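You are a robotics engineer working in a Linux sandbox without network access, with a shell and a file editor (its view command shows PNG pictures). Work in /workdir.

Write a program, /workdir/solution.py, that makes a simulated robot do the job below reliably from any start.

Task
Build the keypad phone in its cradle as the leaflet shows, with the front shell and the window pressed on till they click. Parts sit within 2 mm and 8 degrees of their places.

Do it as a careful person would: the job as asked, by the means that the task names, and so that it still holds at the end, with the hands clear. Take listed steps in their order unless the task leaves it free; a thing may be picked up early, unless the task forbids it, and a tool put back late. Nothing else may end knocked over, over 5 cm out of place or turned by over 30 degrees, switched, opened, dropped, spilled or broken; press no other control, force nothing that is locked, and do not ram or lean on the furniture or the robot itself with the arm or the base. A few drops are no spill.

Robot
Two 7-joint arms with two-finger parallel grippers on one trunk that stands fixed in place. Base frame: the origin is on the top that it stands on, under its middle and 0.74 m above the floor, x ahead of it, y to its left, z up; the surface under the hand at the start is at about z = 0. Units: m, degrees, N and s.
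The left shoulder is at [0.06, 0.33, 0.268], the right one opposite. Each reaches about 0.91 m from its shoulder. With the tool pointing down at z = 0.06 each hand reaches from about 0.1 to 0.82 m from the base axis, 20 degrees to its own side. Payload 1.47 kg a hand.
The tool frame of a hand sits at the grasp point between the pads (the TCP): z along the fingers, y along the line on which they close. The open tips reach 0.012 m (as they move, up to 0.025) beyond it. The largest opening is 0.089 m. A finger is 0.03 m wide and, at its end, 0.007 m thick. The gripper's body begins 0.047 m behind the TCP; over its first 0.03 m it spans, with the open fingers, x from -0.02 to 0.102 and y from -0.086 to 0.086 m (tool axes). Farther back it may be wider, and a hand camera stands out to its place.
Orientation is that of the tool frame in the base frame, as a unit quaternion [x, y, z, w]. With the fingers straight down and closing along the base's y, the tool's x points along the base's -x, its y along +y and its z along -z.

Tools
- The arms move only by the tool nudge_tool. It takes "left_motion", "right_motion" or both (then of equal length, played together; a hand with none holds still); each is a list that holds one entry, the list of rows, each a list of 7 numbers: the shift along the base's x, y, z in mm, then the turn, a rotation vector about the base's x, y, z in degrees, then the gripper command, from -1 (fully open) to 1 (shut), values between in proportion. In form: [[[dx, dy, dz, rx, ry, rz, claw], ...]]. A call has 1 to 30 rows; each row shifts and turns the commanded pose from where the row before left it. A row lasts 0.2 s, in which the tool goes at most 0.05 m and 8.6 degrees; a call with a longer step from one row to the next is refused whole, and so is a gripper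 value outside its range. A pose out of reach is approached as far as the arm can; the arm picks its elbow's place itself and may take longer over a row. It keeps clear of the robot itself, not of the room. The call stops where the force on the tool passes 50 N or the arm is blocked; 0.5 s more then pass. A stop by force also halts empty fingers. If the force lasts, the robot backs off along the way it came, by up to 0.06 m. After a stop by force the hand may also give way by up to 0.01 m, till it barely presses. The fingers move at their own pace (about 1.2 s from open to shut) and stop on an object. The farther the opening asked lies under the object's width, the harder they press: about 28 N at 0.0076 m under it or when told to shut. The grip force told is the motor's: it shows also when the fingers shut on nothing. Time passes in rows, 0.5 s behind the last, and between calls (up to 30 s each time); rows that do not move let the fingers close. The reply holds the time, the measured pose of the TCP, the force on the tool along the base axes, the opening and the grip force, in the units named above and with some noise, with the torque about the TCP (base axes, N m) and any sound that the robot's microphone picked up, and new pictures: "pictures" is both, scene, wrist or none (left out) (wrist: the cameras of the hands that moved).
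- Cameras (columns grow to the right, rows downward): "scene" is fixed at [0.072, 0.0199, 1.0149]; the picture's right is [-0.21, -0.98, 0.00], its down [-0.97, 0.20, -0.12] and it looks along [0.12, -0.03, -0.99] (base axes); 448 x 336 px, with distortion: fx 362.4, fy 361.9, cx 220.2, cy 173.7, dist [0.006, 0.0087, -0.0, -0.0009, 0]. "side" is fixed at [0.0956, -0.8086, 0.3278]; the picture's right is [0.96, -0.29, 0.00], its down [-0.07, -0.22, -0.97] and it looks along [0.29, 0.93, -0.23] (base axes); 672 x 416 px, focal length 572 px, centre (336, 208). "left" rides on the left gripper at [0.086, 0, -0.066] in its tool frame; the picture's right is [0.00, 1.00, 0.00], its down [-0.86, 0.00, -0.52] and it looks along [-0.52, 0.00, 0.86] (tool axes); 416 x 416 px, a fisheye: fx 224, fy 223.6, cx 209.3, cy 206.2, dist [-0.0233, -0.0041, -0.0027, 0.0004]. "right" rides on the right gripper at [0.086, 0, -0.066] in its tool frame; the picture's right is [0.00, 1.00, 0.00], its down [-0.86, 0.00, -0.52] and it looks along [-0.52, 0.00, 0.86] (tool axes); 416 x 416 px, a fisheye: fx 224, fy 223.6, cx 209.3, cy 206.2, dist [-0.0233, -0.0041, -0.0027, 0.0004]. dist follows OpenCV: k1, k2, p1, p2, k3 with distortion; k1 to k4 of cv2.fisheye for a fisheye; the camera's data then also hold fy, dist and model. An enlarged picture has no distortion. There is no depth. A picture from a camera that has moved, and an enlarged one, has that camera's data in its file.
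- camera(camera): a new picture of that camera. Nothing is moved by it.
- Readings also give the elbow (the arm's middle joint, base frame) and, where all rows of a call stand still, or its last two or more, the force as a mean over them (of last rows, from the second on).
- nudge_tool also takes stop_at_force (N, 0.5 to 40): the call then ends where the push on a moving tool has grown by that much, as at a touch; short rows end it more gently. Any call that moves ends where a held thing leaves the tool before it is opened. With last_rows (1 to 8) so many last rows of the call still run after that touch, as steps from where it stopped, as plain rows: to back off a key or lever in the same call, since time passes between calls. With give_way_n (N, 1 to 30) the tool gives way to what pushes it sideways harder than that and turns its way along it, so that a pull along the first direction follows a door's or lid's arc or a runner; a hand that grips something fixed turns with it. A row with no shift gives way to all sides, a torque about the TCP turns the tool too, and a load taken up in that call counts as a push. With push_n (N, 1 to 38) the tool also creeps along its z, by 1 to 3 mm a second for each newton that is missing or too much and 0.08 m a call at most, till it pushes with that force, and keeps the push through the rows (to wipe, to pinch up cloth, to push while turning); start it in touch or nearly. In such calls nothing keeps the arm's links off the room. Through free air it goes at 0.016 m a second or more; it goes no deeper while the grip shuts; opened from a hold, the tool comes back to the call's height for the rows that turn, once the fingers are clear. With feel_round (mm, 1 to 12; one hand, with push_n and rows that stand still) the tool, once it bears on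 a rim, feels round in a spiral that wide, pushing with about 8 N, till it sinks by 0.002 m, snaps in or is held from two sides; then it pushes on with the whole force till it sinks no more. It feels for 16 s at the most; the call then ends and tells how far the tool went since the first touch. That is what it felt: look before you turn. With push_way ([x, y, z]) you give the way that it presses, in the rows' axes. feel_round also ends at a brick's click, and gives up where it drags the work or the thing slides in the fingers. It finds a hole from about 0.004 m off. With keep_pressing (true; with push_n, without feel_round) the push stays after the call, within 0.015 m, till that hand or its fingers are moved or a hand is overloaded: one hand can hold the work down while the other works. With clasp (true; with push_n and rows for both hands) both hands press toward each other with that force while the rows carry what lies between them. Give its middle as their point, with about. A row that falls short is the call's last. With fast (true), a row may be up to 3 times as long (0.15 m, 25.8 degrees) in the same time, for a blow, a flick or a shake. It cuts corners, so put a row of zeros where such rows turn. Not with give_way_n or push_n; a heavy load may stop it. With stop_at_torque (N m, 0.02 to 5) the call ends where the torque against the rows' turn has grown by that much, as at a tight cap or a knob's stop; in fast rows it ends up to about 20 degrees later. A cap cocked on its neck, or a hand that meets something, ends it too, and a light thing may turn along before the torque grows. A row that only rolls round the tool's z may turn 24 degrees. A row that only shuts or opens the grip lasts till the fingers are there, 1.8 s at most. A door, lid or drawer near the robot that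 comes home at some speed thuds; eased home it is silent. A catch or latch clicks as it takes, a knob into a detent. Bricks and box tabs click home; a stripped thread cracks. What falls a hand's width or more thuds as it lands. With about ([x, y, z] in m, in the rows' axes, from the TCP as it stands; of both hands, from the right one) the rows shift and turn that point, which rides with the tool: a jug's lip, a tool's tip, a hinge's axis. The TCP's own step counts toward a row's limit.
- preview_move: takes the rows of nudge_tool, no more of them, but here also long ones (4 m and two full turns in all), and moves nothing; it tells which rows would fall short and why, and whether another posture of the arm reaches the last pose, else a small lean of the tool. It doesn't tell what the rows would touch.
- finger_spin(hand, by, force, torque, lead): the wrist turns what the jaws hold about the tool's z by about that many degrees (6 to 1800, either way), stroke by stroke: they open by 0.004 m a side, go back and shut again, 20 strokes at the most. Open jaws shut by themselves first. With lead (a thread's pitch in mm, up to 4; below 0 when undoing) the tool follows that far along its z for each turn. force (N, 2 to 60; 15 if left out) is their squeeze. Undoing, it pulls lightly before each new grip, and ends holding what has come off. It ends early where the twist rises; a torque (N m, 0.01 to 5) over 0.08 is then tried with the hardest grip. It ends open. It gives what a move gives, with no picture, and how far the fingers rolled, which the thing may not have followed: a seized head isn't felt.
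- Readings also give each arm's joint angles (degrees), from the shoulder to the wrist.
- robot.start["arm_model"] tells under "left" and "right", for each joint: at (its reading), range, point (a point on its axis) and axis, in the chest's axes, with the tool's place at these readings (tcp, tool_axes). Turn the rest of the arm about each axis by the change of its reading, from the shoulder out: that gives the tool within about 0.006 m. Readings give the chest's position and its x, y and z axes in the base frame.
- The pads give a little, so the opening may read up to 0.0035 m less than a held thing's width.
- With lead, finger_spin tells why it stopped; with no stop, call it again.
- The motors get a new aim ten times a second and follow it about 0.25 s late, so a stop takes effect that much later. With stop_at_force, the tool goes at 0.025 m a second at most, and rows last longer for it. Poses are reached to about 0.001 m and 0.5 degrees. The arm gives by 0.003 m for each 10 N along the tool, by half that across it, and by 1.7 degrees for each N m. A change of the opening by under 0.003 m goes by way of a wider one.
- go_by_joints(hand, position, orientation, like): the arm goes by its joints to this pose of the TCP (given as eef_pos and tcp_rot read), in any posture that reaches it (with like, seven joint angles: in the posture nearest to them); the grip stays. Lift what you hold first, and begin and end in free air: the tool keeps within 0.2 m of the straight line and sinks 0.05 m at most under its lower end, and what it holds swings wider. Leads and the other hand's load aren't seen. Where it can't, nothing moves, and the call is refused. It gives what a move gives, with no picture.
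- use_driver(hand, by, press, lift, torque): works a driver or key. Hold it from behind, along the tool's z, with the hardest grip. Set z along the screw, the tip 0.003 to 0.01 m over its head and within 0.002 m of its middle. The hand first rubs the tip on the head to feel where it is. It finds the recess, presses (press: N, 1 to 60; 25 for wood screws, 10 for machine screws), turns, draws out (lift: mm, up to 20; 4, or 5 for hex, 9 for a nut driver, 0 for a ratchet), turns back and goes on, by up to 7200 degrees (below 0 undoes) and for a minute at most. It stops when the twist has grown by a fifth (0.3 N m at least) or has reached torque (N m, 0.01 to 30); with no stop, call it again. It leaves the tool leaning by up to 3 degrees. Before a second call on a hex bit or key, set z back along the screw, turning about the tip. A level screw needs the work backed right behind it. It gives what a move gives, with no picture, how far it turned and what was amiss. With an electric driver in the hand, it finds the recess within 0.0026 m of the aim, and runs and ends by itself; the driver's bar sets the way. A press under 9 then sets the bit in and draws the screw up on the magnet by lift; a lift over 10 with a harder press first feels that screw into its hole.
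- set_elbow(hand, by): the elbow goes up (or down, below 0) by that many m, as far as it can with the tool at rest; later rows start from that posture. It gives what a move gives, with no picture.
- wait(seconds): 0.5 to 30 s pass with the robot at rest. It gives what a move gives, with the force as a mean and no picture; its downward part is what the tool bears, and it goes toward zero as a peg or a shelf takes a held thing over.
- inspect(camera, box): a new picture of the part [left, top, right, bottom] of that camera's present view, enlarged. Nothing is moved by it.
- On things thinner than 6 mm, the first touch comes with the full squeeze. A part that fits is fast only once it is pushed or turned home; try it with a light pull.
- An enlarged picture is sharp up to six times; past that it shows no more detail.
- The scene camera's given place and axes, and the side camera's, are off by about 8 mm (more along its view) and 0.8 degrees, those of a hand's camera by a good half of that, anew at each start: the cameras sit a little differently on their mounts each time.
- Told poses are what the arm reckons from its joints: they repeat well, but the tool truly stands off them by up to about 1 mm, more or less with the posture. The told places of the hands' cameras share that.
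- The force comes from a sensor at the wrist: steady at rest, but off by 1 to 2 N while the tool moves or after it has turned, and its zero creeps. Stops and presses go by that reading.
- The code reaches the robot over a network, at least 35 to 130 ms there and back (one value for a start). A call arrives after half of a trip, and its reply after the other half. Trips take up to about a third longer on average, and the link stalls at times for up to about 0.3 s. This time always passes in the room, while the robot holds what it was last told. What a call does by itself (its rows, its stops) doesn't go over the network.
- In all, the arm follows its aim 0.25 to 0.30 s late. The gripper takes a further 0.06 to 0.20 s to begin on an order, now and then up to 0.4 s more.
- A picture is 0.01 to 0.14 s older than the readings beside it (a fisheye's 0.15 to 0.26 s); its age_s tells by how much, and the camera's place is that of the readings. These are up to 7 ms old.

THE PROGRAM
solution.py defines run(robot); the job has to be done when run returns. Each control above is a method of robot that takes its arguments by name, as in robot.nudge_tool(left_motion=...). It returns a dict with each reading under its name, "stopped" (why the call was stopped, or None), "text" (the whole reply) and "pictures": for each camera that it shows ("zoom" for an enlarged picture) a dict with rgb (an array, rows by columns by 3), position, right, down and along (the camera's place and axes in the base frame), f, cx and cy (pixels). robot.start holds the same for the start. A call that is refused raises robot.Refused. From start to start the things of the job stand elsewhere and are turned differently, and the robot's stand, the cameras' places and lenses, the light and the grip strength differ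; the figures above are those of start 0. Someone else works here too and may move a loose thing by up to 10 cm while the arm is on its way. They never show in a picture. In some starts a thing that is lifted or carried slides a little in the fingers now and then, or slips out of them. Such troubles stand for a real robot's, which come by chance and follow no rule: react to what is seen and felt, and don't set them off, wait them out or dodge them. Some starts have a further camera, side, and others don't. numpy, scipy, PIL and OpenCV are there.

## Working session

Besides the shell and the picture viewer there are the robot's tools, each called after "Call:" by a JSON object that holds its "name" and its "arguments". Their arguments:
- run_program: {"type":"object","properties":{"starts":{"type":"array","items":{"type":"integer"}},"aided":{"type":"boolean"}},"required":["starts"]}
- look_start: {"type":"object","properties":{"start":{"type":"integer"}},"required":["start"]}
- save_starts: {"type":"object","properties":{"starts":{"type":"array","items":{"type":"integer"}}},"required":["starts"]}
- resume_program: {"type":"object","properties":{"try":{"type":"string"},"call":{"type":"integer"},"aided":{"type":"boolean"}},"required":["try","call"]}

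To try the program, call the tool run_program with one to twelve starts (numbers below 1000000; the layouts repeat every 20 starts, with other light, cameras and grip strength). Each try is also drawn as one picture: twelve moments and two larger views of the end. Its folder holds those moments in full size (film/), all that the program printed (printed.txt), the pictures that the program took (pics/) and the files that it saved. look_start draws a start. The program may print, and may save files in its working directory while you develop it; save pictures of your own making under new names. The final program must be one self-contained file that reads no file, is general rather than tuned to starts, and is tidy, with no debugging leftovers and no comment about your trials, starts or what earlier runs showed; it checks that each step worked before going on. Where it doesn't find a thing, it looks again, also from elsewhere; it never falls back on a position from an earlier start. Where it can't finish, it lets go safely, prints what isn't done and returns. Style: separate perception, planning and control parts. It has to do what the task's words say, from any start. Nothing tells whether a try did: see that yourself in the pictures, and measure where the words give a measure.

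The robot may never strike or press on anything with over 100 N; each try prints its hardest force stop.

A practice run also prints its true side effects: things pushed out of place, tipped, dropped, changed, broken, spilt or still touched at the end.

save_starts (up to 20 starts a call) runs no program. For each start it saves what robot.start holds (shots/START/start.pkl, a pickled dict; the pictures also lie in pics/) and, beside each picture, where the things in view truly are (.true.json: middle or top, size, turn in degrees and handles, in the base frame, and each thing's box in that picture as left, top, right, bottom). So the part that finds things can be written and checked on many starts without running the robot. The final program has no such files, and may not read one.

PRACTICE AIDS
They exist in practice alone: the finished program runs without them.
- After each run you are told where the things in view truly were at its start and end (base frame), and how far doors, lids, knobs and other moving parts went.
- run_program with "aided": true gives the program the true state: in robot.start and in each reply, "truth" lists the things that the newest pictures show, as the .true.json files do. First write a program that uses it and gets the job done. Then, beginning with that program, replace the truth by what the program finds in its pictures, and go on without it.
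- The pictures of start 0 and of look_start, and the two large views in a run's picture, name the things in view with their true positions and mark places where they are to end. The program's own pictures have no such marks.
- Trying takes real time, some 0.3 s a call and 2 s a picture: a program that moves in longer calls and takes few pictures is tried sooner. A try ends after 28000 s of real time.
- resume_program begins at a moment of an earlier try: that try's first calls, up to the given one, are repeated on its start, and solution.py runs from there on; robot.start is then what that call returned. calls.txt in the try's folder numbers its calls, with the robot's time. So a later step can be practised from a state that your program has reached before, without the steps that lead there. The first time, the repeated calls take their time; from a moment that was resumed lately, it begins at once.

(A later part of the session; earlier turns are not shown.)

```bash
cd /workdir && ls && ls dev runs && wc -l src/*.py
```

```text
dev
pics
runs
shots
solution.py
src
start0
v
dev:
base.py
build.py
cal20.pkl
cases.pkl
chk.py
ed.py
evalcases.py
extra.json
head.py
kin0.py
layouts.py
lib.py
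log.py
m_fit.py
m_parts.py
m_ref.py
m_ref2.py
m_ref3.py
m_shell.py
m_view.py
mergetruth.py
mkcases.py
mont.py
off.py
ortho.py
p.sh
planall.py
plot.py
remeasure.py
summ.py
t1.py
t2.py
t3.py
t4.py
t5.py
views.py

runs:
002_start0
003_start0
004_start0
005_start0
006_start20
007_start20
008_start20
009_start2
010_start2
011_start18
011_start22
012_start22
012_start25
012_start38
012_start40
013_start22
013_start25
013_start38
013_start40
014_start22
014_start25
014_start38
014_start40
015_start21
015_start23
015_start24
015_start25
015_start26
015_start27
015_start28
015_start29
015_start30
015_start31
015_start32
015_start38
016_start20
016_start21
016_start22
017_start21
017_start24
017_start27
017_start28
017_start30
017_start33
017_start34
017_start35
017_start36
017_start37
017_start38
017_start39
018_start28
018_start36
018_start37
018_start38
019_start21
019_start24
019_start25
019_start27
019_start30
019_start31
019_start33
019_start34
019_start35
019_start36
019_start39
019_start57
020_start20
020_start21
020_start22
021_start22
021_start28
021_start34
022_start26
022_start34
   12 src/00_head.py
   78 src/10_geometry.py
  110 src/20_models.py
  148 src/25_catalogue.py
  152 src/30_edges.py
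  229 src/35_search.py
  235 src/50_arms.py
  168 src/55_grasps.py
  189 src/60_hand.py
  247 src/70_bench.py
  281 src/80_builder.py
 1849 total
```

```bash
cd /workdir && cat src/00_head.py src/10_geometry.py src/20_models.py src/25_catalogue.py
```

```text
"""Builds the keypad phone in its cradle, in the order of the leaflet."""

import contextlib
import copy
import functools
import heapq
import itertools
from dataclasses import dataclass

import cv2
import numpy as np
from scipy.spatial.transform import Rotation
# --------------------------------------------------------------------------------------
# Geometry. Lengths are in mm, angles in degrees, poses are 4 x 4 matrices.
# --------------------------------------------------------------------------------------

X, Y, Z = np.eye(3)


def unit(v):
    return v / np.maximum(np.linalg.norm(v, axis=-1, keepdims=True), 1e-12)


def angle_between(a, b):
    return np.degrees(np.arccos(np.clip(unit(a) @ unit(b), -1, 1)))


def wrap(angle, period=360.0):
    return (angle + period / 2) % period - period / 2


def pose(position=(0, 0, 0), rotvec=(0, 0, 0)):
    T = np.eye(4)
    T[:3, :3] = cv2.Rodrigues(np.radians(np.asarray(rotvec, float)))[0]
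    T[:3, 3] = position
    return T


def frame(position, axes):
    return pose(position, Rotation.from_matrix(np.transpose(axes)).as_rotvec(degrees=True))


def turn(axis, angle):
    return pose(rotvec=axis * angle)


def flat(x, y, z, yaw=0.0):
    return pose((x, y, z), Z * yaw)


def moved(T, shift):
    return pose(shift) @ T


def inverse(T):
    return np.linalg.inv(T)


def apply(T, points):
    return np.asarray(points, float) @ T[:3, :3].T + T[:3, 3]


def yaw_of(T):
    return np.degrees(np.arctan2(T[1, 0] - T[0, 1], T[0, 0] + T[1, 1]))


def tilt_of(T):
    return angle_between(T[:3, 2], Z)


def difference(goal, now):
    """The shift and the rotation vector, in base axes, that take `now` to `goal`."""
    rotation = Rotation.from_matrix(goal[:3, :3] @ now[:3, :3].T)
    return np.r_[goal[:3, 3] - now[:3, 3], rotation.as_rotvec(degrees=True)]


def stepped(T, step):
    """The pose T after a shift and a turn about its own origin, both in base axes."""
    result = pose(rotvec=step[3:]) @ T
    result[:3, 3] = T[:3, 3] + step[:3]
    return result


def grid(centre, half, step):
    """Points of a square about the centre, indexed by their steps along x and y."""
    ticks = np.arange(-round(half / step), round(half / step) + 1) * step
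    return np.stack(np.meshgrid(ticks, ticks, indexing="ij"), axis=-1) + np.asarray(centre)[:2]


FINGERS_DOWN = turn(Y, 180)
# --------------------------------------------------------------------------------------
# What the things look like. Each is a set of rounded rectangles in its own frame, whose
# origin is the middle of its underside.
# --------------------------------------------------------------------------------------

# Colour contrasts by which the two sides of an edge differ.
LIGHT, RED, YELLOW, GREEN = unit(np.array([[1, 1, 1], [1, -1, 0], [1, 0, -1], [-1, 1, 0]]))
DARK, ANY = -LIGHT, np.zeros(3)


def red_and_green(image):
    """The image with its reds and greens made to stand out."""
    return image + 4 * (image @ RED)[..., None] * RED


def edge_ways(image):
    """How the image's edges run. This still tells a glossy thing when it mirrors a lamp."""
    along_x, along_y = np.gradient(image, axis=(0, 1))
    slopes = along_x + 1j * along_y
    ways = np.sum(slopes ** 2, axis=2) / (np.sum(np.abs(slopes) ** 2, axis=2) + 150)
    return np.dstack([ways.real, ways.imag, np.zeros_like(ways.real)])


@dataclass
class Shape:
    """A print, a body or an opening.

    `profile` lists (widening, height) for the rims that may form its outline in a picture,
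    the top one first. `cue` is how its inside differs from its outside; with none, its
    outline is not used. `keep` selects the stretches of the outline that exist.
    """
    centre: tuple
    size: tuple
    radius: float
    profile: list
    colour: tuple = None
    cue: np.ndarray = None
    opening: bool = False
    keep: object = None

    def distance(self, points):
        """How far the points lie outside the shape, seen from above."""
        d = np.abs(points[..., :2] - self.centre) - np.array(self.size) / 2 + self.radius
        return np.linalg.norm(np.maximum(d, 0), axis=-1) + np.minimum(d.max(-1), 0) - self.radius

    def outline(self, spacing):
        """Points along the outline and the outward normals there."""
        core = np.array(self.size) / 2 - self.radius
        points, normals = [], []
        for side in range(4):
            angle = side * np.pi / 2
            normal = np.round([np.cos(angle), np.sin(angle)])
            along = np.array([-normal[1], normal[0]])
            half = core[1 - side % 2] - (0.35 if self.radius < 0.5 else 0)
            count = int(np.ceil(2 * half / spacing))
            for k in range(count):
                points.append(normal * (core + self.radius) + along * half * ((2 * k + 1) / count - 1))
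                normals.append(normal)
            count = int(np.ceil(self.radius * np.pi / 2 / spacing)) if self.radius >= 1.4 else 0
            for arc in angle + (np.arange(count) + 0.5) / max(count, 1) * np.pi / 2:
                normals.append(np.array([np.cos(arc), np.sin(arc)]))
                points.append((normal + along) * core + normals[-1] * self.radius)
        points, normals = np.array(points) + self.centre, np.array(normals)
        kept = self.keep(*points.T) if self.keep else slice(None)
        return points[kept], normals[kept]


class Model:
    """A thing's size and looks, with its edges and colours laid out as sample points.

    `solids` is what fingers coming from above can meet of it, where that is not just a box.
    `features` makes of an image what the thing is best told by.
    """

    def __init__(self, name, size, shapes, symmetry=360, solids=(), features=np.asarray):
        self.name, self.size, self.shapes, self.symmetry = name, np.array(size, float), shapes, symmetry
        self.features = features
        self.radius = np.hypot(*self.size[:2]) / 2
        self.is_small = self.radius < 15
        self.top = Z * self.size[2]
        self.corners = np.array(list(itertools.product((-0.5, 0.5), (-0.5, 0.5), (0, 1)))) * self.size
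        self.solids = solids or [Shape((0, 0), size[:2], 1, at(size[2]))]

        rims, normals, cues = [], [], []
        for shape in (s for s in shapes if s.cue is not None):
            points, outward = shape.outline(max(0.5, np.sqrt(self.radius) / 5))
            profile = (shape.profile * 2)[:2]
            rims.append(np.stack([np.c_[points + outward * wider, np.full(len(points), z)]
                                  for wider, z in profile], axis=1))
            sign = -1 if shape.opening else 1
            normals.append(np.c_[sign * outward, np.zeros(len(points))])
            cues.append(np.tile(sign * shape.cue, (len(points), 1)))
        self.rims, self.normals, self.cues = map(np.concatenate, (rims, normals, cues))

        spots = grid((0, 0), self.radius, self.radius / 20).reshape(-1, 2)
        spots = spots[shapes[0].distance(spots) < 0]
        self.spots, self.tints = np.c_[spots, np.full(len(spots), size[2])], self.paint(spots, self.radius / 20)

    def paint(self, points, blur):
        """The thing's colours at these points of its top."""
        colours = np.zeros((*points.shape[:-1], 3)) + self.shapes[0].colour
        for shape in (s for s in self.shapes if s.colour):
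            cover = np.clip(0.5 - shape.distance(points) / blur, 0, 1)[..., None]
            colours += cover * (shape.colour - colours)
        return colours


def at(*heights):
    """The profile of a shape with upright sides."""
    return [(0, z) for z in heights]


CREAM, MAROON, CHARCOAL, GOLD = (165, 160, 147), (100, 45, 56), (48, 46, 45), (180, 138, 48)
TABLE = (100, 110, 111)
GREY_ON_MAROON = unit(np.array([-0.3, 1, 0.3]))

CRADLE_SIZE = (156, 72, 12)
LEAFLET_SIZE, LEAFLET_SLOPE = (323, 420), 55
FLOOR, RIBS, RIM, POSTS, PINS = 1.45, 3.45, 3.95, 7.35, 11.6      # heights in the back shell
POST_PLACES = [(x, y) for x in (-50.3, 50.3) for y in (-16.85, 16.85)]
SHELL_POCKETS = [((44, -7.5), (13, 6.4)), ((44, 7.5), (9, 9)), ((24, 0), (14, 22)),
                 ((-49.5, 0), (7, 22)), ((-15, 0), (53, 34))]
BOARD_POCKETS = [((48.7, 0), (6, 14)), ((21.55, 0), (41, 35)), ((-25, 0), (43, 37))]


def ribs(pockets, wider, profile, cue):
    """The ribs round pockets; those of the long pockets leave the middle of each side open."""
    return [Shape(centre, np.add(size, wider), 0, profile, cue=cue,
                  keep=(lambda x, y, middle=centre[0]: abs(x - middle) > 14) if size[0] > 30 else None)
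            for centre, size in pockets]


def walls(centre, inside, thickness, height):
    """Four straight walls round a rectangle."""
    outside = np.add(inside, 2 * thickness)
    return [Shape(centre + side * axis * (outside - thickness) / 2, np.where(axis, thickness, outside), 0, at(height))
            for axis in np.eye(2) for side in (-1, 1)]


BACK_SHELL = Model("back shell", (112, 47, RIM), [
    Shape((0, 0), (150, 66), 2, at(0), CREAM),
    Shape((0, 0), (112.3, 47.15), 6.2, at(RIM), MAROON, RED),
    Shape((0, 0), (109.6, 44.45), 4.9, at(RIM), cue=-RED),
    *ribs(SHELL_POCKETS, 3.3, at(RIBS), GREY_ON_MAROON),
    *[Shape(place, (4.7, 4.7), 2.35, at(POSTS), cue=LIGHT) for place in POST_PLACES]],
    solids=[Shape((0, 0), CRADLE_SIZE[:2], 1, at(0)), Shape((0, 0), (112, 47), 6, at(FLOOR)),
            *walls((0, 0), (109.6, 44.4), 5.5, RIM),
            *[wall for centre, size in SHELL_POCKETS for wall in walls(centre, size, 1.65, RIBS)],
            *[Shape(place, (4.7, 4.7), 2.35, at(POSTS + 1)) for place in POST_PLACES],
            *[Shape(place, (2.6, 2.6), 1.3, at(PINS)) for place in POST_PLACES if place[1] > 0]])

SHELL_OUTLINE = Model("back shell", BACK_SHELL.size, BACK_SHELL.shapes[:2])

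MOTOR = Model("vibration motor", (13, 6.4, 5), [
    Shape((0, 0), (13, 6.4), 1.2, at(5, 0), (35, 65, 105), -X),
    Shape((0, 0), (6.95, 3.55), 0, at(5), (140, 140, 132), X)], symmetry=180)

CAMERA = Model("camera module", (9, 9, 5), [
    Shape((0, 0), (9, 9), 1.2, at(5), (120, 118, 112)),
    Shape((0, 0), (8, 8), 0.6, at(5), (160, 96, 32), YELLOW),
    Shape((0, 0), (4.05, 4.05), 0, at(5), CHARCOAL, -X)], symmetry=90)

LOUDSPEAKER = Model("loudspeaker", (14, 22, 5), [
    Shape((0, 0), (14.05, 22.05), 2.2, at(4.7, 0), CHARCOAL, DARK),
    Shape((0, 0), (9.65, 16.8), 4.3, at(5), (145, 141, 133), LIGHT),
    Shape((0, 0), (5.75, 11.6), 2.8, at(5), (97, 95, 91), DARK)], symmetry=180)

ANTENNA = Model("antenna block", (7, 22, 5), [
    Shape((0, 0), (6.9, 21.9), 1.2, at(5), (165, 160, 147), LIGHT),
    *[Shape((0, 4 * k), (5, 1.6), 0, at(5), GOLD, YELLOW) for k in range(-2, 3)]], symmetry=180)

BATTERY = Model("battery", (53, 34, 5), [
    Shape((0, 0), (52.8, 33.8), 1.6, at(5), (160, 157, 147), LIGHT),
    Shape((-11, 10.5), (24, 4.5), 0, at(5), (100, 104, 108)),
    Shape((-7.5, 0), (31, 3), 0, at(5), (110, 108, 102)),
    Shape((22.4, 0), (6.8, 32.7), 0, at(5), (35, 35, 35), DARK),
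    *[Shape((23.2, -4.5 * k), (4.5, 3.2), 0, at(5), (150, 118, 45), X) for k in range(3)]])

MAIN_BOARD = Model("main board", (106, 42, 1), [
    Shape((0, 0), (106, 41.9), 0, at(1, 0), (48, 80, 56), DARK),
    *[Shape((-41.6 + 7 * i, 11.5 * j), (4.6, 4.6), 2.3, at(1.1), GOLD, X) for i in range(5) for j in (-1, 0, 1)],
    *ribs(BOARD_POCKETS, 2.7, at(2.5, 1), X),
    *[Shape((x, 16.85), (3.2, 3.2), 1.6, at(1), cue=-GREEN) for x in (-50.25, 50.25)]],
    solids=[Shape((0, 0), (106, 42), 0, at(1)), Shape((0, 0), (106, 40), 0, at(2.5))])

EARPIECE = Model("earpiece", (6, 14, 4), [
    Shape((0, 0), (6, 14.05), 1.55, at(4, 0), (160, 118, 38), YELLOW),
    Shape((0, 0), (2.7, 9.15), 0, at(4), CHARCOAL, -X)], symmetry=180)

DISPLAY = Model("display", (41, 35, 4), [
    Shape((0, 0), (48, 42), 0, at(0), TABLE),
    Shape((0, 0), (40.7, 34.85), 0, at(4), (180, 176, 166), LIGHT),
    Shape((2, 0), (34.55, 31.55), 0, at(4), (40, 47, 50), DARK),
    Shape((-18.3, 0), (3.6, 21), 0, at(4), (185, 115, 30), -Z)], features=edge_ways)

KEY_MAT = Model("key mat", (39, 33, 7), [
    Shape((0, 0), (55, 49), 3, at(0), (125, 125, 118)),
    Shape((0, 0), (43, 37), 3, at(2), (100, 98, 92)),
    Shape((0, 0), (39, 33), 2.1, at(7, 2.15), (75, 73, 70), DARK),
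    Shape((12.7, 0), (11.85, 11), 0, at(7), (150, 144, 132), LIGHT),
    Shape((12.7, 0), (5.25, 5.25), 0, at(7), (62, 60, 57), DARK),
    Shape((9.4, 11.15), (5.55, 9.4), 0, at(7), (80, 142, 84), Y),
    Shape((9.4, -11.15), (5.55, 9.4), 0, at(7), (155, 58, 50), X)],
    solids=[Shape((0, 0), (43, 37), 3, at(2)), Shape((0, 0), (39, 33), 2, at(7))], features=red_and_green)

FRONT_SHELL = Model("front shell", (112, 47, 10.2), [
    Shape((0, 0), (128, 63), 14, at(0), (125, 125, 118)),
    Shape((0, 0), (112, 46.85), 6.3, at(10.2, 0), (52, 49, 47), DARK),
    Shape((-25, 0), (40.9, 34.8), 0, at(10.2, 8.9), (95, 92, 84), ANY, opening=True),
    Shape((23.3, 0), (35.7, 32), 0, at(10.2, 8.9), (92, 89, 82), ANY, opening=True),
    Shape((22.1, 0), (47.15, 41.15), 0, at(11.5, 10.2), cue=RED),
    Shape((49.9, 0), (1.9, 12.3), 0, at(10.2), (160, 157, 150), LIGHT)],
    solids=[Shape((0, 0), (112, 47), 6, at(10.2)), Shape((22.1, 0), (47.2, 41.2), 0, at(11.5))])

WINDOW = Model("display window", (44, 38, 2), [
    Shape((0, 0), (51, 45), 3, at(0), TABLE),
    Shape((0, 0), (44.1, 38.1), 3, at(2), (170, 167, 160), ANY),
    Shape((0, 0), (39.15, 33.15), 0, at(2), (98, 104, 99), ANY)], symmetry=180, features=edge_ways)

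PARTS_BOARDS = [Model("parts board", (170, length, 5), [
    Shape((0, 0), (200, length + 30), 6, at(0), TABLE),
    Shape((0, 0), (170, length), 6, at(5), CREAM, YELLOW)], symmetry=180) for length in (170, 190)]

# The blocks on which the flat parts are laid out.
STANDS = {model: Model("stand", (*model.size[:2] - 14, 12), [Shape((0, 0), model.size[:2] - 14, 0, at(12), TABLE, ANY)])
          for model in (MAIN_BOARD, DISPLAY, KEY_MAT, WINDOW)}

# The leaflet's steps in their order: each part, what it goes onto, and its place there.
SEATS = {MOTOR: (BACK_SHELL, (44, -7.5, FLOOR)),
         CAMERA: (BACK_SHELL, (44, 7.5, FLOOR)),
         LOUDSPEAKER: (BACK_SHELL, (24, 0, FLOOR)),
         ANTENNA: (BACK_SHELL, (-49.5, 0, FLOOR)),
         BATTERY: (BACK_SHELL, (-15, 0, FLOOR)),
         MAIN_BOARD: (BACK_SHELL, (0, 0, POSTS)),
         EARPIECE: (MAIN_BOARD, (48.7, 0, 1)),
         DISPLAY: (MAIN_BOARD, (21.55, 0, 1)),
         KEY_MAT: (MAIN_BOARD, (-25, 0, 1)),
         FRONT_SHELL: (BACK_SHELL, (0, 0, RIM)),
         WINDOW: (FRONT_SHELL, (22.1, 0, 10.8))}
CLICKING = (FRONT_SHELL, WINDOW)


@functools.cache
def toppled(model):
    """The plain boxes that a small part looks like upside down or on a side, with the part's pose in each.

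    A box is set right by rolling it about its y; on a side, it has the part's top toward its x.
    """
    boxes, lengthwise = {}, 90 * (model.size[0] > model.size[1])
    for roll, yaw in ((180, 0), (90, 0), (90, 90)):
        if model.is_small and yaw < model.symmetry:
            T = turn(Y, roll) @ turn(Z, lengthwise + yaw)
            size = np.abs(apply(T, model.size))
            shapes = [Shape((0, 0), size[:2] + 6, 0, at(0), TABLE),
                      Shape((0, 0), size[:2], 0.9, at(size[2], 0), model.shapes[0].colour, ANY)]
            box = Model(model.name, size, shapes, symmetry=180 if roll == 180 else 360)
            boxes[box] = moved(T, box.top / 2 - apply(T, model.top / 2))
    return boxes
```

```bash
cd /workdir && cat src/30_edges.py src/35_search.py
```

```text
# --------------------------------------------------------------------------------------
# Perception: pictures, and fitting a model's edges to them
# --------------------------------------------------------------------------------------

class View:
    """A picture without distortion of what lies within `radius` of `target`, and the camera's pose."""

    def __init__(self, picture, camera, target, radius):
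        self.rgb = cv2.GaussianBlur(picture["rgb"].astype(np.float32), (0, 0), 0.7)
        self.focal = picture["f"]
        self.centre = np.array([picture["cx"], picture["cy"]])
        self.camera, self.target, self.radius = camera, target, radius
        self.visible = np.pad(np.ones(np.array(self.rgb.shape[:2]) - 6, np.uint8), 3)

    def hide(self, corners):
        """Leaves out of the picture what lies behind the convex body with these corners."""
        cv2.fillConvexPoly(self.visible, cv2.convexHull(self.project(corners).astype(np.int32)), 0)

    def project(self, points):
        local = (points - self.camera[:3, 3]) @ self.camera[:3, :3]
        return local[..., :2] / np.maximum(local[..., 2:], 1.0) * self.focal + self.centre

    def contains(self, pixels):
        index = np.clip(pixels + 0.5, 0, np.array(self.visible.shape[::-1]) - 1).astype(int)
        return self.visible[index[..., 1], index[..., 0]] > 0

    def colours(self, pixels):
        """The colours at a two-dimensional array of pixels."""
        return cv2.remap(self.rgb, pixels.astype(np.float32), None, cv2.INTER_LINEAR,
                         borderMode=cv2.BORDER_REPLICATE)

    def pixel_size(self, point):
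        return max((point - self.camera[:3, 3]) @ self.camera[:3, 2], 1.0) / self.focal


def fisheye_box(lens, points):
    """The box of a hand camera's picture whose enlargement shows the points, given in the camera's frame."""
    slopes = points[:, :2] / points[:, 2:]
    half = max(np.ptp(slopes, axis=0).max() / 2, 0.16)
    corners = (slopes.min(axis=0) + slopes.max(axis=0)) / 2 + half * np.array([(-1, -1), (-1, 1), (1, -1), (1, 1)])
    angle = np.arctan(np.linalg.norm(corners, axis=1, keepdims=True))
    bent = angle * np.polyval([*lens["dist"][::-1], 1], angle ** 2)
    pixels = unit(corners) * bent * lens["f"] + (lens["cx"], lens["cy"])
    box = np.clip(np.sort(pixels, axis=0)[1:3], [[0], [50]], len(lens["rgb"]) - np.array([[50], [0]]))
    return box.round().astype(int).ravel().tolist()


class Edges:
    """Where a picture shows the edges of a model, within `reach` of where a pose puts them."""

    def __init__(self, view, model, T, reach):
        rims = view.project(apply(T, model.rims))
        top = model.rims[:, 0]
        along = unit(view.project(apply(T, top + 0.1 * np.cross(Z, model.normals))) - rims[:, 0])
        outward = view.project(apply(T, top + 0.1 * model.normals)) - rims[:, 0]
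        normals = along[:, ::-1] * [1, -1]
        normals *= np.sign(np.sum(normals * outward, axis=1))[:, None]
        index = np.arange(len(rims))
        outermost = np.argmax(np.sum(rims * normals[:, None], axis=2), axis=1)
        pixels = rims[index, outermost]

        self.scale = view.pixel_size(T[:3, 3])
        span = max(reach / self.scale, 2.0)
        offsets = np.arange(-np.ceil(span) - 2, np.ceil(span) + 2.1, 0.5)
        profile = view.colours(pixels[:, None] + offsets[:, None] * normals[:, None])
        slope, offsets = profile[:, :-4] - profile[:, 4:], offsets[2:-2]
        contrast = np.where(model.cues.any(axis=1)[:, None],
                            np.einsum("nsc,nc->ns", slope, model.cues), np.linalg.norm(slope, axis=2))
        before, here, after = contrast[:, :-2], contrast[:, 1:-1], contrast[:, 2:]
        offsets = offsets[1:-1]
        peaks = here * ((here >= before) & (here > after))
        best = index, np.argmax(peaks * np.exp(-(offsets / span) ** 2), axis=1)
        bend = np.minimum(before[best] - 2 * here[best] + after[best], -1e-6)
        offset = offsets[best[1]] + 0.25 * (before[best] - after[best]) / bend

        self.in_view = view.contains(pixels)
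        self.found = found = self.in_view & (peaks[best] > 4)
        self.view, self.points, self.normals = view, model.rims[index, outermost][found], normals[found]
        self.pixels = (pixels + offset[:, None] * normals)[found]
        self.weights = np.minimum(peaks[best][found] / 20, 1.0)

    def misses(self, T):
        """How far, in pixels, each edge at the pose T lies from where it was found."""
        return np.sum((self.view.project(apply(T, self.points)) - self.pixels) * self.normals, axis=1)


def robust_solve(misses, start, spread, weights, tolerance):
    """The parameters that make `misses` small, ignoring misses well above `tolerance`.

    Each parameter is expected within its `spread` of zero; one with no spread is fixed.
    """
    x, free = np.array(start, float), np.flatnonzero(spread)
    stiffness = 1 / np.asarray(spread, float)[free] ** 2
    for _ in range(5):
        miss = misses(x)
        jacobian = np.array([misses(x + 0.01 * np.eye(len(x))[k]) - miss for k in free]) / 0.01
        weighted = jacobian * weights / (1 + (miss / tolerance) ** 2) ** 2
        x[free] -= np.linalg.solve(weighted @ jacobian.T + np.diag(stiffness),
                                   weighted @ miss + stiffness * x[free])
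    return x


def narrowing(reach):
    """Ever shorter search distances, down to a quarter of a millimetre."""
    return np.geomspace(reach, 0.25, 3 + int(np.log2(max(reach, 0.25) / 0.25)))


def tolerances(edges, reach):
    return np.concatenate([np.full(len(e.weights), max(1.0, 1.2 * reach / e.scale)) for e in edges])


SLIDING = (20, 20, 0, 0, 0, 20)
LEVEL = (20, 20, 20, 0, 0, 20)
FREE = (20, 20, 20, 20, 20, 20)


def best_fit(views, model, guesses, spread=SLIDING, reach=1.5):
    """The pose near one of the guesses at which the model's edges lie on those in the pictures, and its support.

    `spread` tells how far it may shift along and turn about its own axes. The arm's reckoning
    differs a little from one posture to the next, so two lines of sight need not quite meet.
    """
    rays = [view.camera[:3, 3] - guesses[0][:3, 3] for view in views]
    skews = np.outer(np.linspace(-1, 1, len(views)), unit(np.cross(rays[0], rays[-1])))

    def fitted(guess):
        def varied(x):
            T = guess @ pose(model.top + x[:3], x[3:6]) @ pose(-model.top)
            return [moved(T, x[6] * skew) for skew in skews]

        def misses(x):
            return np.concatenate([e.misses(T) for e, T in zip(edges, varied(x))])

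        x = np.zeros(7)
        for distance in narrowing(reach):
            edges = [Edges(view, model, T, distance) for view, T in zip(views, varied(x))]
            x = robust_solve(misses, x, (*spread, 0.3 * (len(views) > 1)),
                             np.concatenate([e.weights for e in edges]), tolerances(edges, distance))
        return np.mean(varied(x), axis=0), edge_support(views, model, varied(x))

    return max(map(fitted, guesses), key=lambda result: result[1])


def fit(views, model, guess, spread=SLIDING, reach=1.5):
    return best_fit(views, model, [guess], spread, reach)[0]


def edge_support(views, model, poses):
    """The share of the model's edges that the pictures show where its pose for each puts them."""
    edges = [Edges(view, model, T, 0.6) for view, T in zip(views, poses)]
    hits = sum(np.sum(np.abs(e.misses(T)) < max(0.8, 0.2 / e.scale)) for e, T in zip(edges, poses))
    return hits / max(sum(e.in_view.sum() for e in edges), 0.3 * len(model.rims))
# --------------------------------------------------------------------------------------
# Perception: finding things by their colours, and measuring where they are
# --------------------------------------------------------------------------------------

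def on_plane(view, plane, points):
    """What the picture shows at a grid of places on a plane, and where it shows anything."""
    pixels = view.project(apply(plane, np.dstack([points, np.zeros(points.shape[:2])])))
    return view.colours(pixels), view.contains(pixels)


@functools.cache
def templates(model, step):
    """(yaw, pattern, mask) for each way in which the model may be turned."""
    outline = model.shapes[0]
    places = grid((0, 0), np.hypot(*outline.size) / 2, step)
    result = []
    for yaw in np.arange(0, model.symmetry, 12 if model.is_small else 6):
        points = places @ turn(Z, yaw)[:2, :2]
        mask = outline.distance(points) < 0
        colours = model.features(model.paint(points, 2 * step))
        result.append((yaw, np.float32((colours - colours[mask].mean()) * mask[..., None]), np.float32(mask)))
    return result


def search(view, model, centre, half, count=1, lean=0 * Z):
    """The poses within `half` of the centre that look most like the model, as (likeness, pose).

    They are level, or all lean by the rotation vector given.
    """
    step = max(0.45 if half < 30 else 0.75, model.radius / 24)
    patterns = templates(model, step)
    border = len(patterns[0][2]) // 2
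    plane, points = pose(centre + model.top, lean), grid((0, 0), half + border * step, step)
    image, seen = on_plane(view, plane, points)
    image = np.float32(model.features(image))
    image[~seen] = image.mean()
    total, squares = image.sum(axis=2), np.square(image).sum(axis=2)
    scores = []
    for _, pattern, mask in patterns:
        variance = (cv2.matchTemplate(squares, mask, cv2.TM_CCORR)
                    - cv2.matchTemplate(total, mask, cv2.TM_CCORR) ** 2 / (3 * mask.sum()))
        contrast = np.linalg.norm(pattern)
        scores.append(cv2.matchTemplate(image, pattern / contrast, cv2.TM_CCORR)
                      / np.sqrt(np.maximum(variance, (0.55 * contrast) ** 2)))
    turns, points = np.argmax(scores, axis=0), points[border:-border, border:-border]
    return [(score, plane @ flat(*points[peak], -model.size[2], patterns[turns[peak]][0]))
            for score, peak in peaks_of(np.max(scores, axis=0), points, 3 if half < 30 else model.radius, count)]


def peaks_of(scores, points, apart, count):
    """The highest peaks of scores on a grid of points, some way apart from each other, with their indices."""
    scores = np.where(scores < cv2.dilate(scores, np.ones((5, 5))), -1, scores)
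    for _ in range(count):
        peak = np.unravel_index(np.argmax(scores), scores.shape)
        yield scores[peak], peak
        scores = np.where(np.linalg.norm(points - points[peak], axis=2) < apart, -1, scores)


def sightings(view, model):
    """Poses at which the view may show the model, as (score from 0 to 1, pose)."""
    found = []
    for score, rough in search(view, model, view.target, view.radius - 5, 4):
        if score > 0.3:
            T, support = best_fit([view], model, [rough], (20, 20, 4, 0, 0, 20), 1 + model.radius / 15)
            level = rough if model.is_small else flat(*T[:2, 3], np.clip(T[2, 3], 0, 12), yaw_of(T))
            found.append(((score + support) / 2, level))
    return found


def specks(view):
    """Places where anything small stands out from plain ground, scored like doubtful sightings."""
    points = grid(view.target, view.radius + 10, 1.0)
    image, seen = on_plane(view, pose(Z * view.target[2]), points)
    image = cv2.GaussianBlur(image, (0, 0), 1.5)
    steps = [np.round(16 * turn(Z, yaw)[0, :2]).astype(int) for yaw in range(0, 360, 30)]
    differences = np.sort([np.linalg.norm(image - np.roll(image, step, (0, 1)), axis=2) for step in steps], axis=0)
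    contrast = cv2.blur(differences[1], (3, 3)) * cv2.erode(np.uint8(seen), np.ones((33, 33)), borderValue=0)
    return [(0.52 + score / 1000, flat(*points[peak], view.target[2]))
            for score, peak in peaks_of(contrast, points, 16, 8) if score > 20]


def two_toned(view):
    """The view with all that has the table's hue made plain, and all else made cream."""
    hue = view.rgb / (view.rgb.sum(axis=2, keepdims=True) + 1)
    warmth = hue @ YELLOW
    table = np.median(hue[warmth <= np.percentile(warmth, 40)], axis=0)
    result = copy.copy(view)
    result.rgb = np.float32(np.where(np.linalg.norm(hue - table, axis=2, keepdims=True) < 0.018, TABLE, CREAM))
    return result


def likeness(view, model, T):
    """How well, from -1 to 1, the picture's colours agree with those of the model at the pose T."""
    pixels = view.project(apply(T, model.spots))
    seen = view.contains(pixels)
    if seen.mean() < 0.3:
        return 0.0
    return np.corrcoef(view.colours(pixels[None])[0, seen].ravel(), model.tints[seen].ravel())[0, 1]


def shows_print(view, model, T):
    """Whether the picture shows the print on the part's top, however dimly, where the pose T puts it."""
    inner = model.shapes[0].distance(model.spots) < -0.7
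    seen, print_ = view.colours(view.project(apply(T, model.spots[inner]))[None])[0], model.tints[inner]
    print_ = print_ - print_.mean(axis=0)
    return np.sum(seen * print_) > 0.17 * np.sum(print_ ** 2)


def is_bare(view, model, box, T):
    """Whether the top of a box at the pose T is all in the hue of the part's body."""
    inner = box.shapes[-1].distance(box.spots) < -0.9
    seen = view.colours(view.project(apply(T, box.spots[inner]))[None])[0]
    return angle_between(seen.mean(axis=0), np.array(model.shapes[0].colour)) < 11 and seen.std(axis=0).max() < 12


def at_height(view, model, T, height):
    """The pose at the given height that looks like the pose T in the view."""
    ray = view.camera[:3, 3] - apply(T, model.top)
    return moved(T, ray / ray[2] * (height - T[2, 3]))


def levelled(model, T):
    """The level pose with the middle of the thing's top where it is at T."""
    return flat(*(apply(T, model.top) - model.top), yaw_of(T))


def glimpses(view, model, near):
    """How a thing near a place may lie, to judge by one close view, as (likeness, pose), the likeliest first."""
    found = search(view, model, near, 14 + model.radius / 5, 3)
    if found[0][0] < 0.8 and model.is_small and model in SEATS:
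        for tilt, yaw in itertools.product((25, 45), range(0, 360, 30)):
            lean = tilt * turn(Z, yaw)[0, :3]
            if angle_between(pose(rotvec=lean)[:3, 2], view.camera[:3, 3] - near) < 65:
                found += [(score - tilt / 900, T) for score, T in search(view, model, near, 18, lean=lean)]
    found.sort(key=lambda glimpse: -glimpse[0])
    return [glimpse for glimpse in found[:8] if glimpse[0] > found[0][0] - 0.2]


def measure(views, model, roughs):
    """The pose of a thing that looks like one of the rough poses in the first view, and its edge support."""
    def guess(rough, height, yaw, lean=0 * Z):
        return at_height(views[0], model, rough, height) @ turn(Z, yaw) @ pose(model.top, lean) @ pose(-model.top)

    def looks(T):
        return np.mean([likeness(view, model, T) for view in views])

    def refined(guesses, spread):
        T, _ = best_fit(views, model, guesses, spread, 1.2 + model.radius / 25)
        return best_fit(views, model, [T], FREE, 1.2)

    yaws, uprights = range(0, model.symmetry, 180), [levelled(model, rough) for rough in roughs[:3]]
    level = refined([guess(*how) for how in itertools.product(uprights, range(0, 33, 3), yaws)], LEVEL)
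    if level[1] > 0.85:
        return level
    leans = [axis * tilt for axis in (X, Y, -X, -Y) for tilt in (7, 15, 30, 45)]
    kinds = [*itertools.product(uprights, yaws, leans), *((rough, 0) for rough in roughs)]
    guesses = [max((guess(rough, height, *turns) for height in range(32)), key=looks) for rough, *turns in kinds]
    leaning = refined(sorted(guesses, key=looks)[-10:], FREE)
    return leaning if leaning[1] > level[1] + 0.05 else level


def identify(views, model, seen):
    """Which of the bodies glimpsed, the part or a box that it may look like, the views bear out, and its pose."""
    needed, found = 0.6 if len(views) > 1 else 0.7, []
    for body, glimpsed in seen.items():
        T, support = measure(views, body, [rough for _, rough in glimpsed])
        if T[2, 3] > -5 and body is model:
            if support > needed and (not model.is_small or tilt_of(T) < 60 and shows_print(views[0], model, T)):
                return body, T
        elif T[2, 3] > -5 and support > needed + 0.1 and tilt_of(T) < 45 and is_bare(views[0], model, body, T):
            found.append((support, body, T))
    return max(found, key=lambda result: result[0])[1:] if found else None


def leaflet_in(view, shell):
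    """The pose of the middle of the leaflet's lower edge, with x up its slope and z out of its face."""
    width = LEAFLET_SIZE[1]
    edge = np.array([(0, y, 0) for y in np.linspace(-0.48, 0.48, 24) * width]
                    + [(x, side * width / 2, 0) for side in (-1, 1) for x in np.linspace(10, 130, 8)])
    inward = np.repeat([X, Y, -Y], (24, 8, 8), axis=0)
    paper = unit(np.subtract(CREAM, TABLE)) + 2 * YELLOW
    feet = grid(shell[:2, 3] + (240, 0), 260, 4).reshape(-1, 2)
    feet = np.c_[feet, np.zeros(len(feet))][np.abs(feet[:, 0] - shell[0, 3] - 240) < 130]
    found = []
    for yaw in np.arange(-15, 15.1, 1.5):
        slope = turn(Z, yaw) @ turn(Y, -LEAFLET_SLOPE)
        inside, outside = (view.project(feet[:, None] + apply(slope, edge + by * inward)) for by in (3, -4))
        contrast = np.clip((view.colours(inside) - view.colours(outside)) @ paper, 0, 70)
        scores = np.mean(contrast * view.contains(inside) * view.contains(outside), axis=1)
        found.append((scores.max(), moved(slope, feet[np.argmax(scores)])))
    return max(found, key=lambda result: result[0])


def fit_shell(view, near):
    """The back shell's pose in one view of it, turned like the pose `near`."""
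    T = flat(*search(view, BACK_SHELL, near[:3, 3], 25)[0][1][:3, 3], yaw_of(near))
    return fit([view], BACK_SHELL, fit([view], SHELL_OUTLINE, T, LEVEL, 5), LEVEL, 0.6)


def calibrate(views, tools, mount, shell):
    """The camera's true place on the tool, and the back shell's pose, from views of it all round."""
    def varied(x):
        return stepped(mount, x[:6]), stepped(shell, x[6:])

    def aim_cameras(x):
        camera_on_tool, T = varied(x)
        for view, tool in zip(views, tools):
            view.camera = tool @ camera_on_tool
        return T

    def mark_misses(x):
        corners = apply(aim_cameras(x), BACK_SHELL.corners)
        return np.concatenate([view.project(corners) - mark for view, mark in zip(views, marks)]).ravel()

    def edge_misses(x):
        T = aim_cameras(x)
        return np.concatenate([e.misses(T) for e in edges])

    x, spread = np.zeros(12), (10, 10, 0, 1, 1, 1, 20, 20, 20, 0.2, 0.2, 10)
    for _ in range(3):
        T = aim_cameras(x)
        marks = [view.project(apply(fit_shell(view, T), BACK_SHELL.corners)) for view in views]
        for tolerance in (100, 20, 5):
            x = robust_solve(mark_misses, x, spread, 0.02, tolerance)
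    for distance in narrowing(0.8):
        T = aim_cameras(x)
        edges = [Edges(view, BACK_SHELL, T, distance) for view in views]
        x = robust_solve(edge_misses, x, spread, np.concatenate([e.weights for e in edges]), tolerances(edges, distance))
    return *varied(x), edge_support(views, BACK_SHELL, [aim_cameras(x)] * len(views))
```

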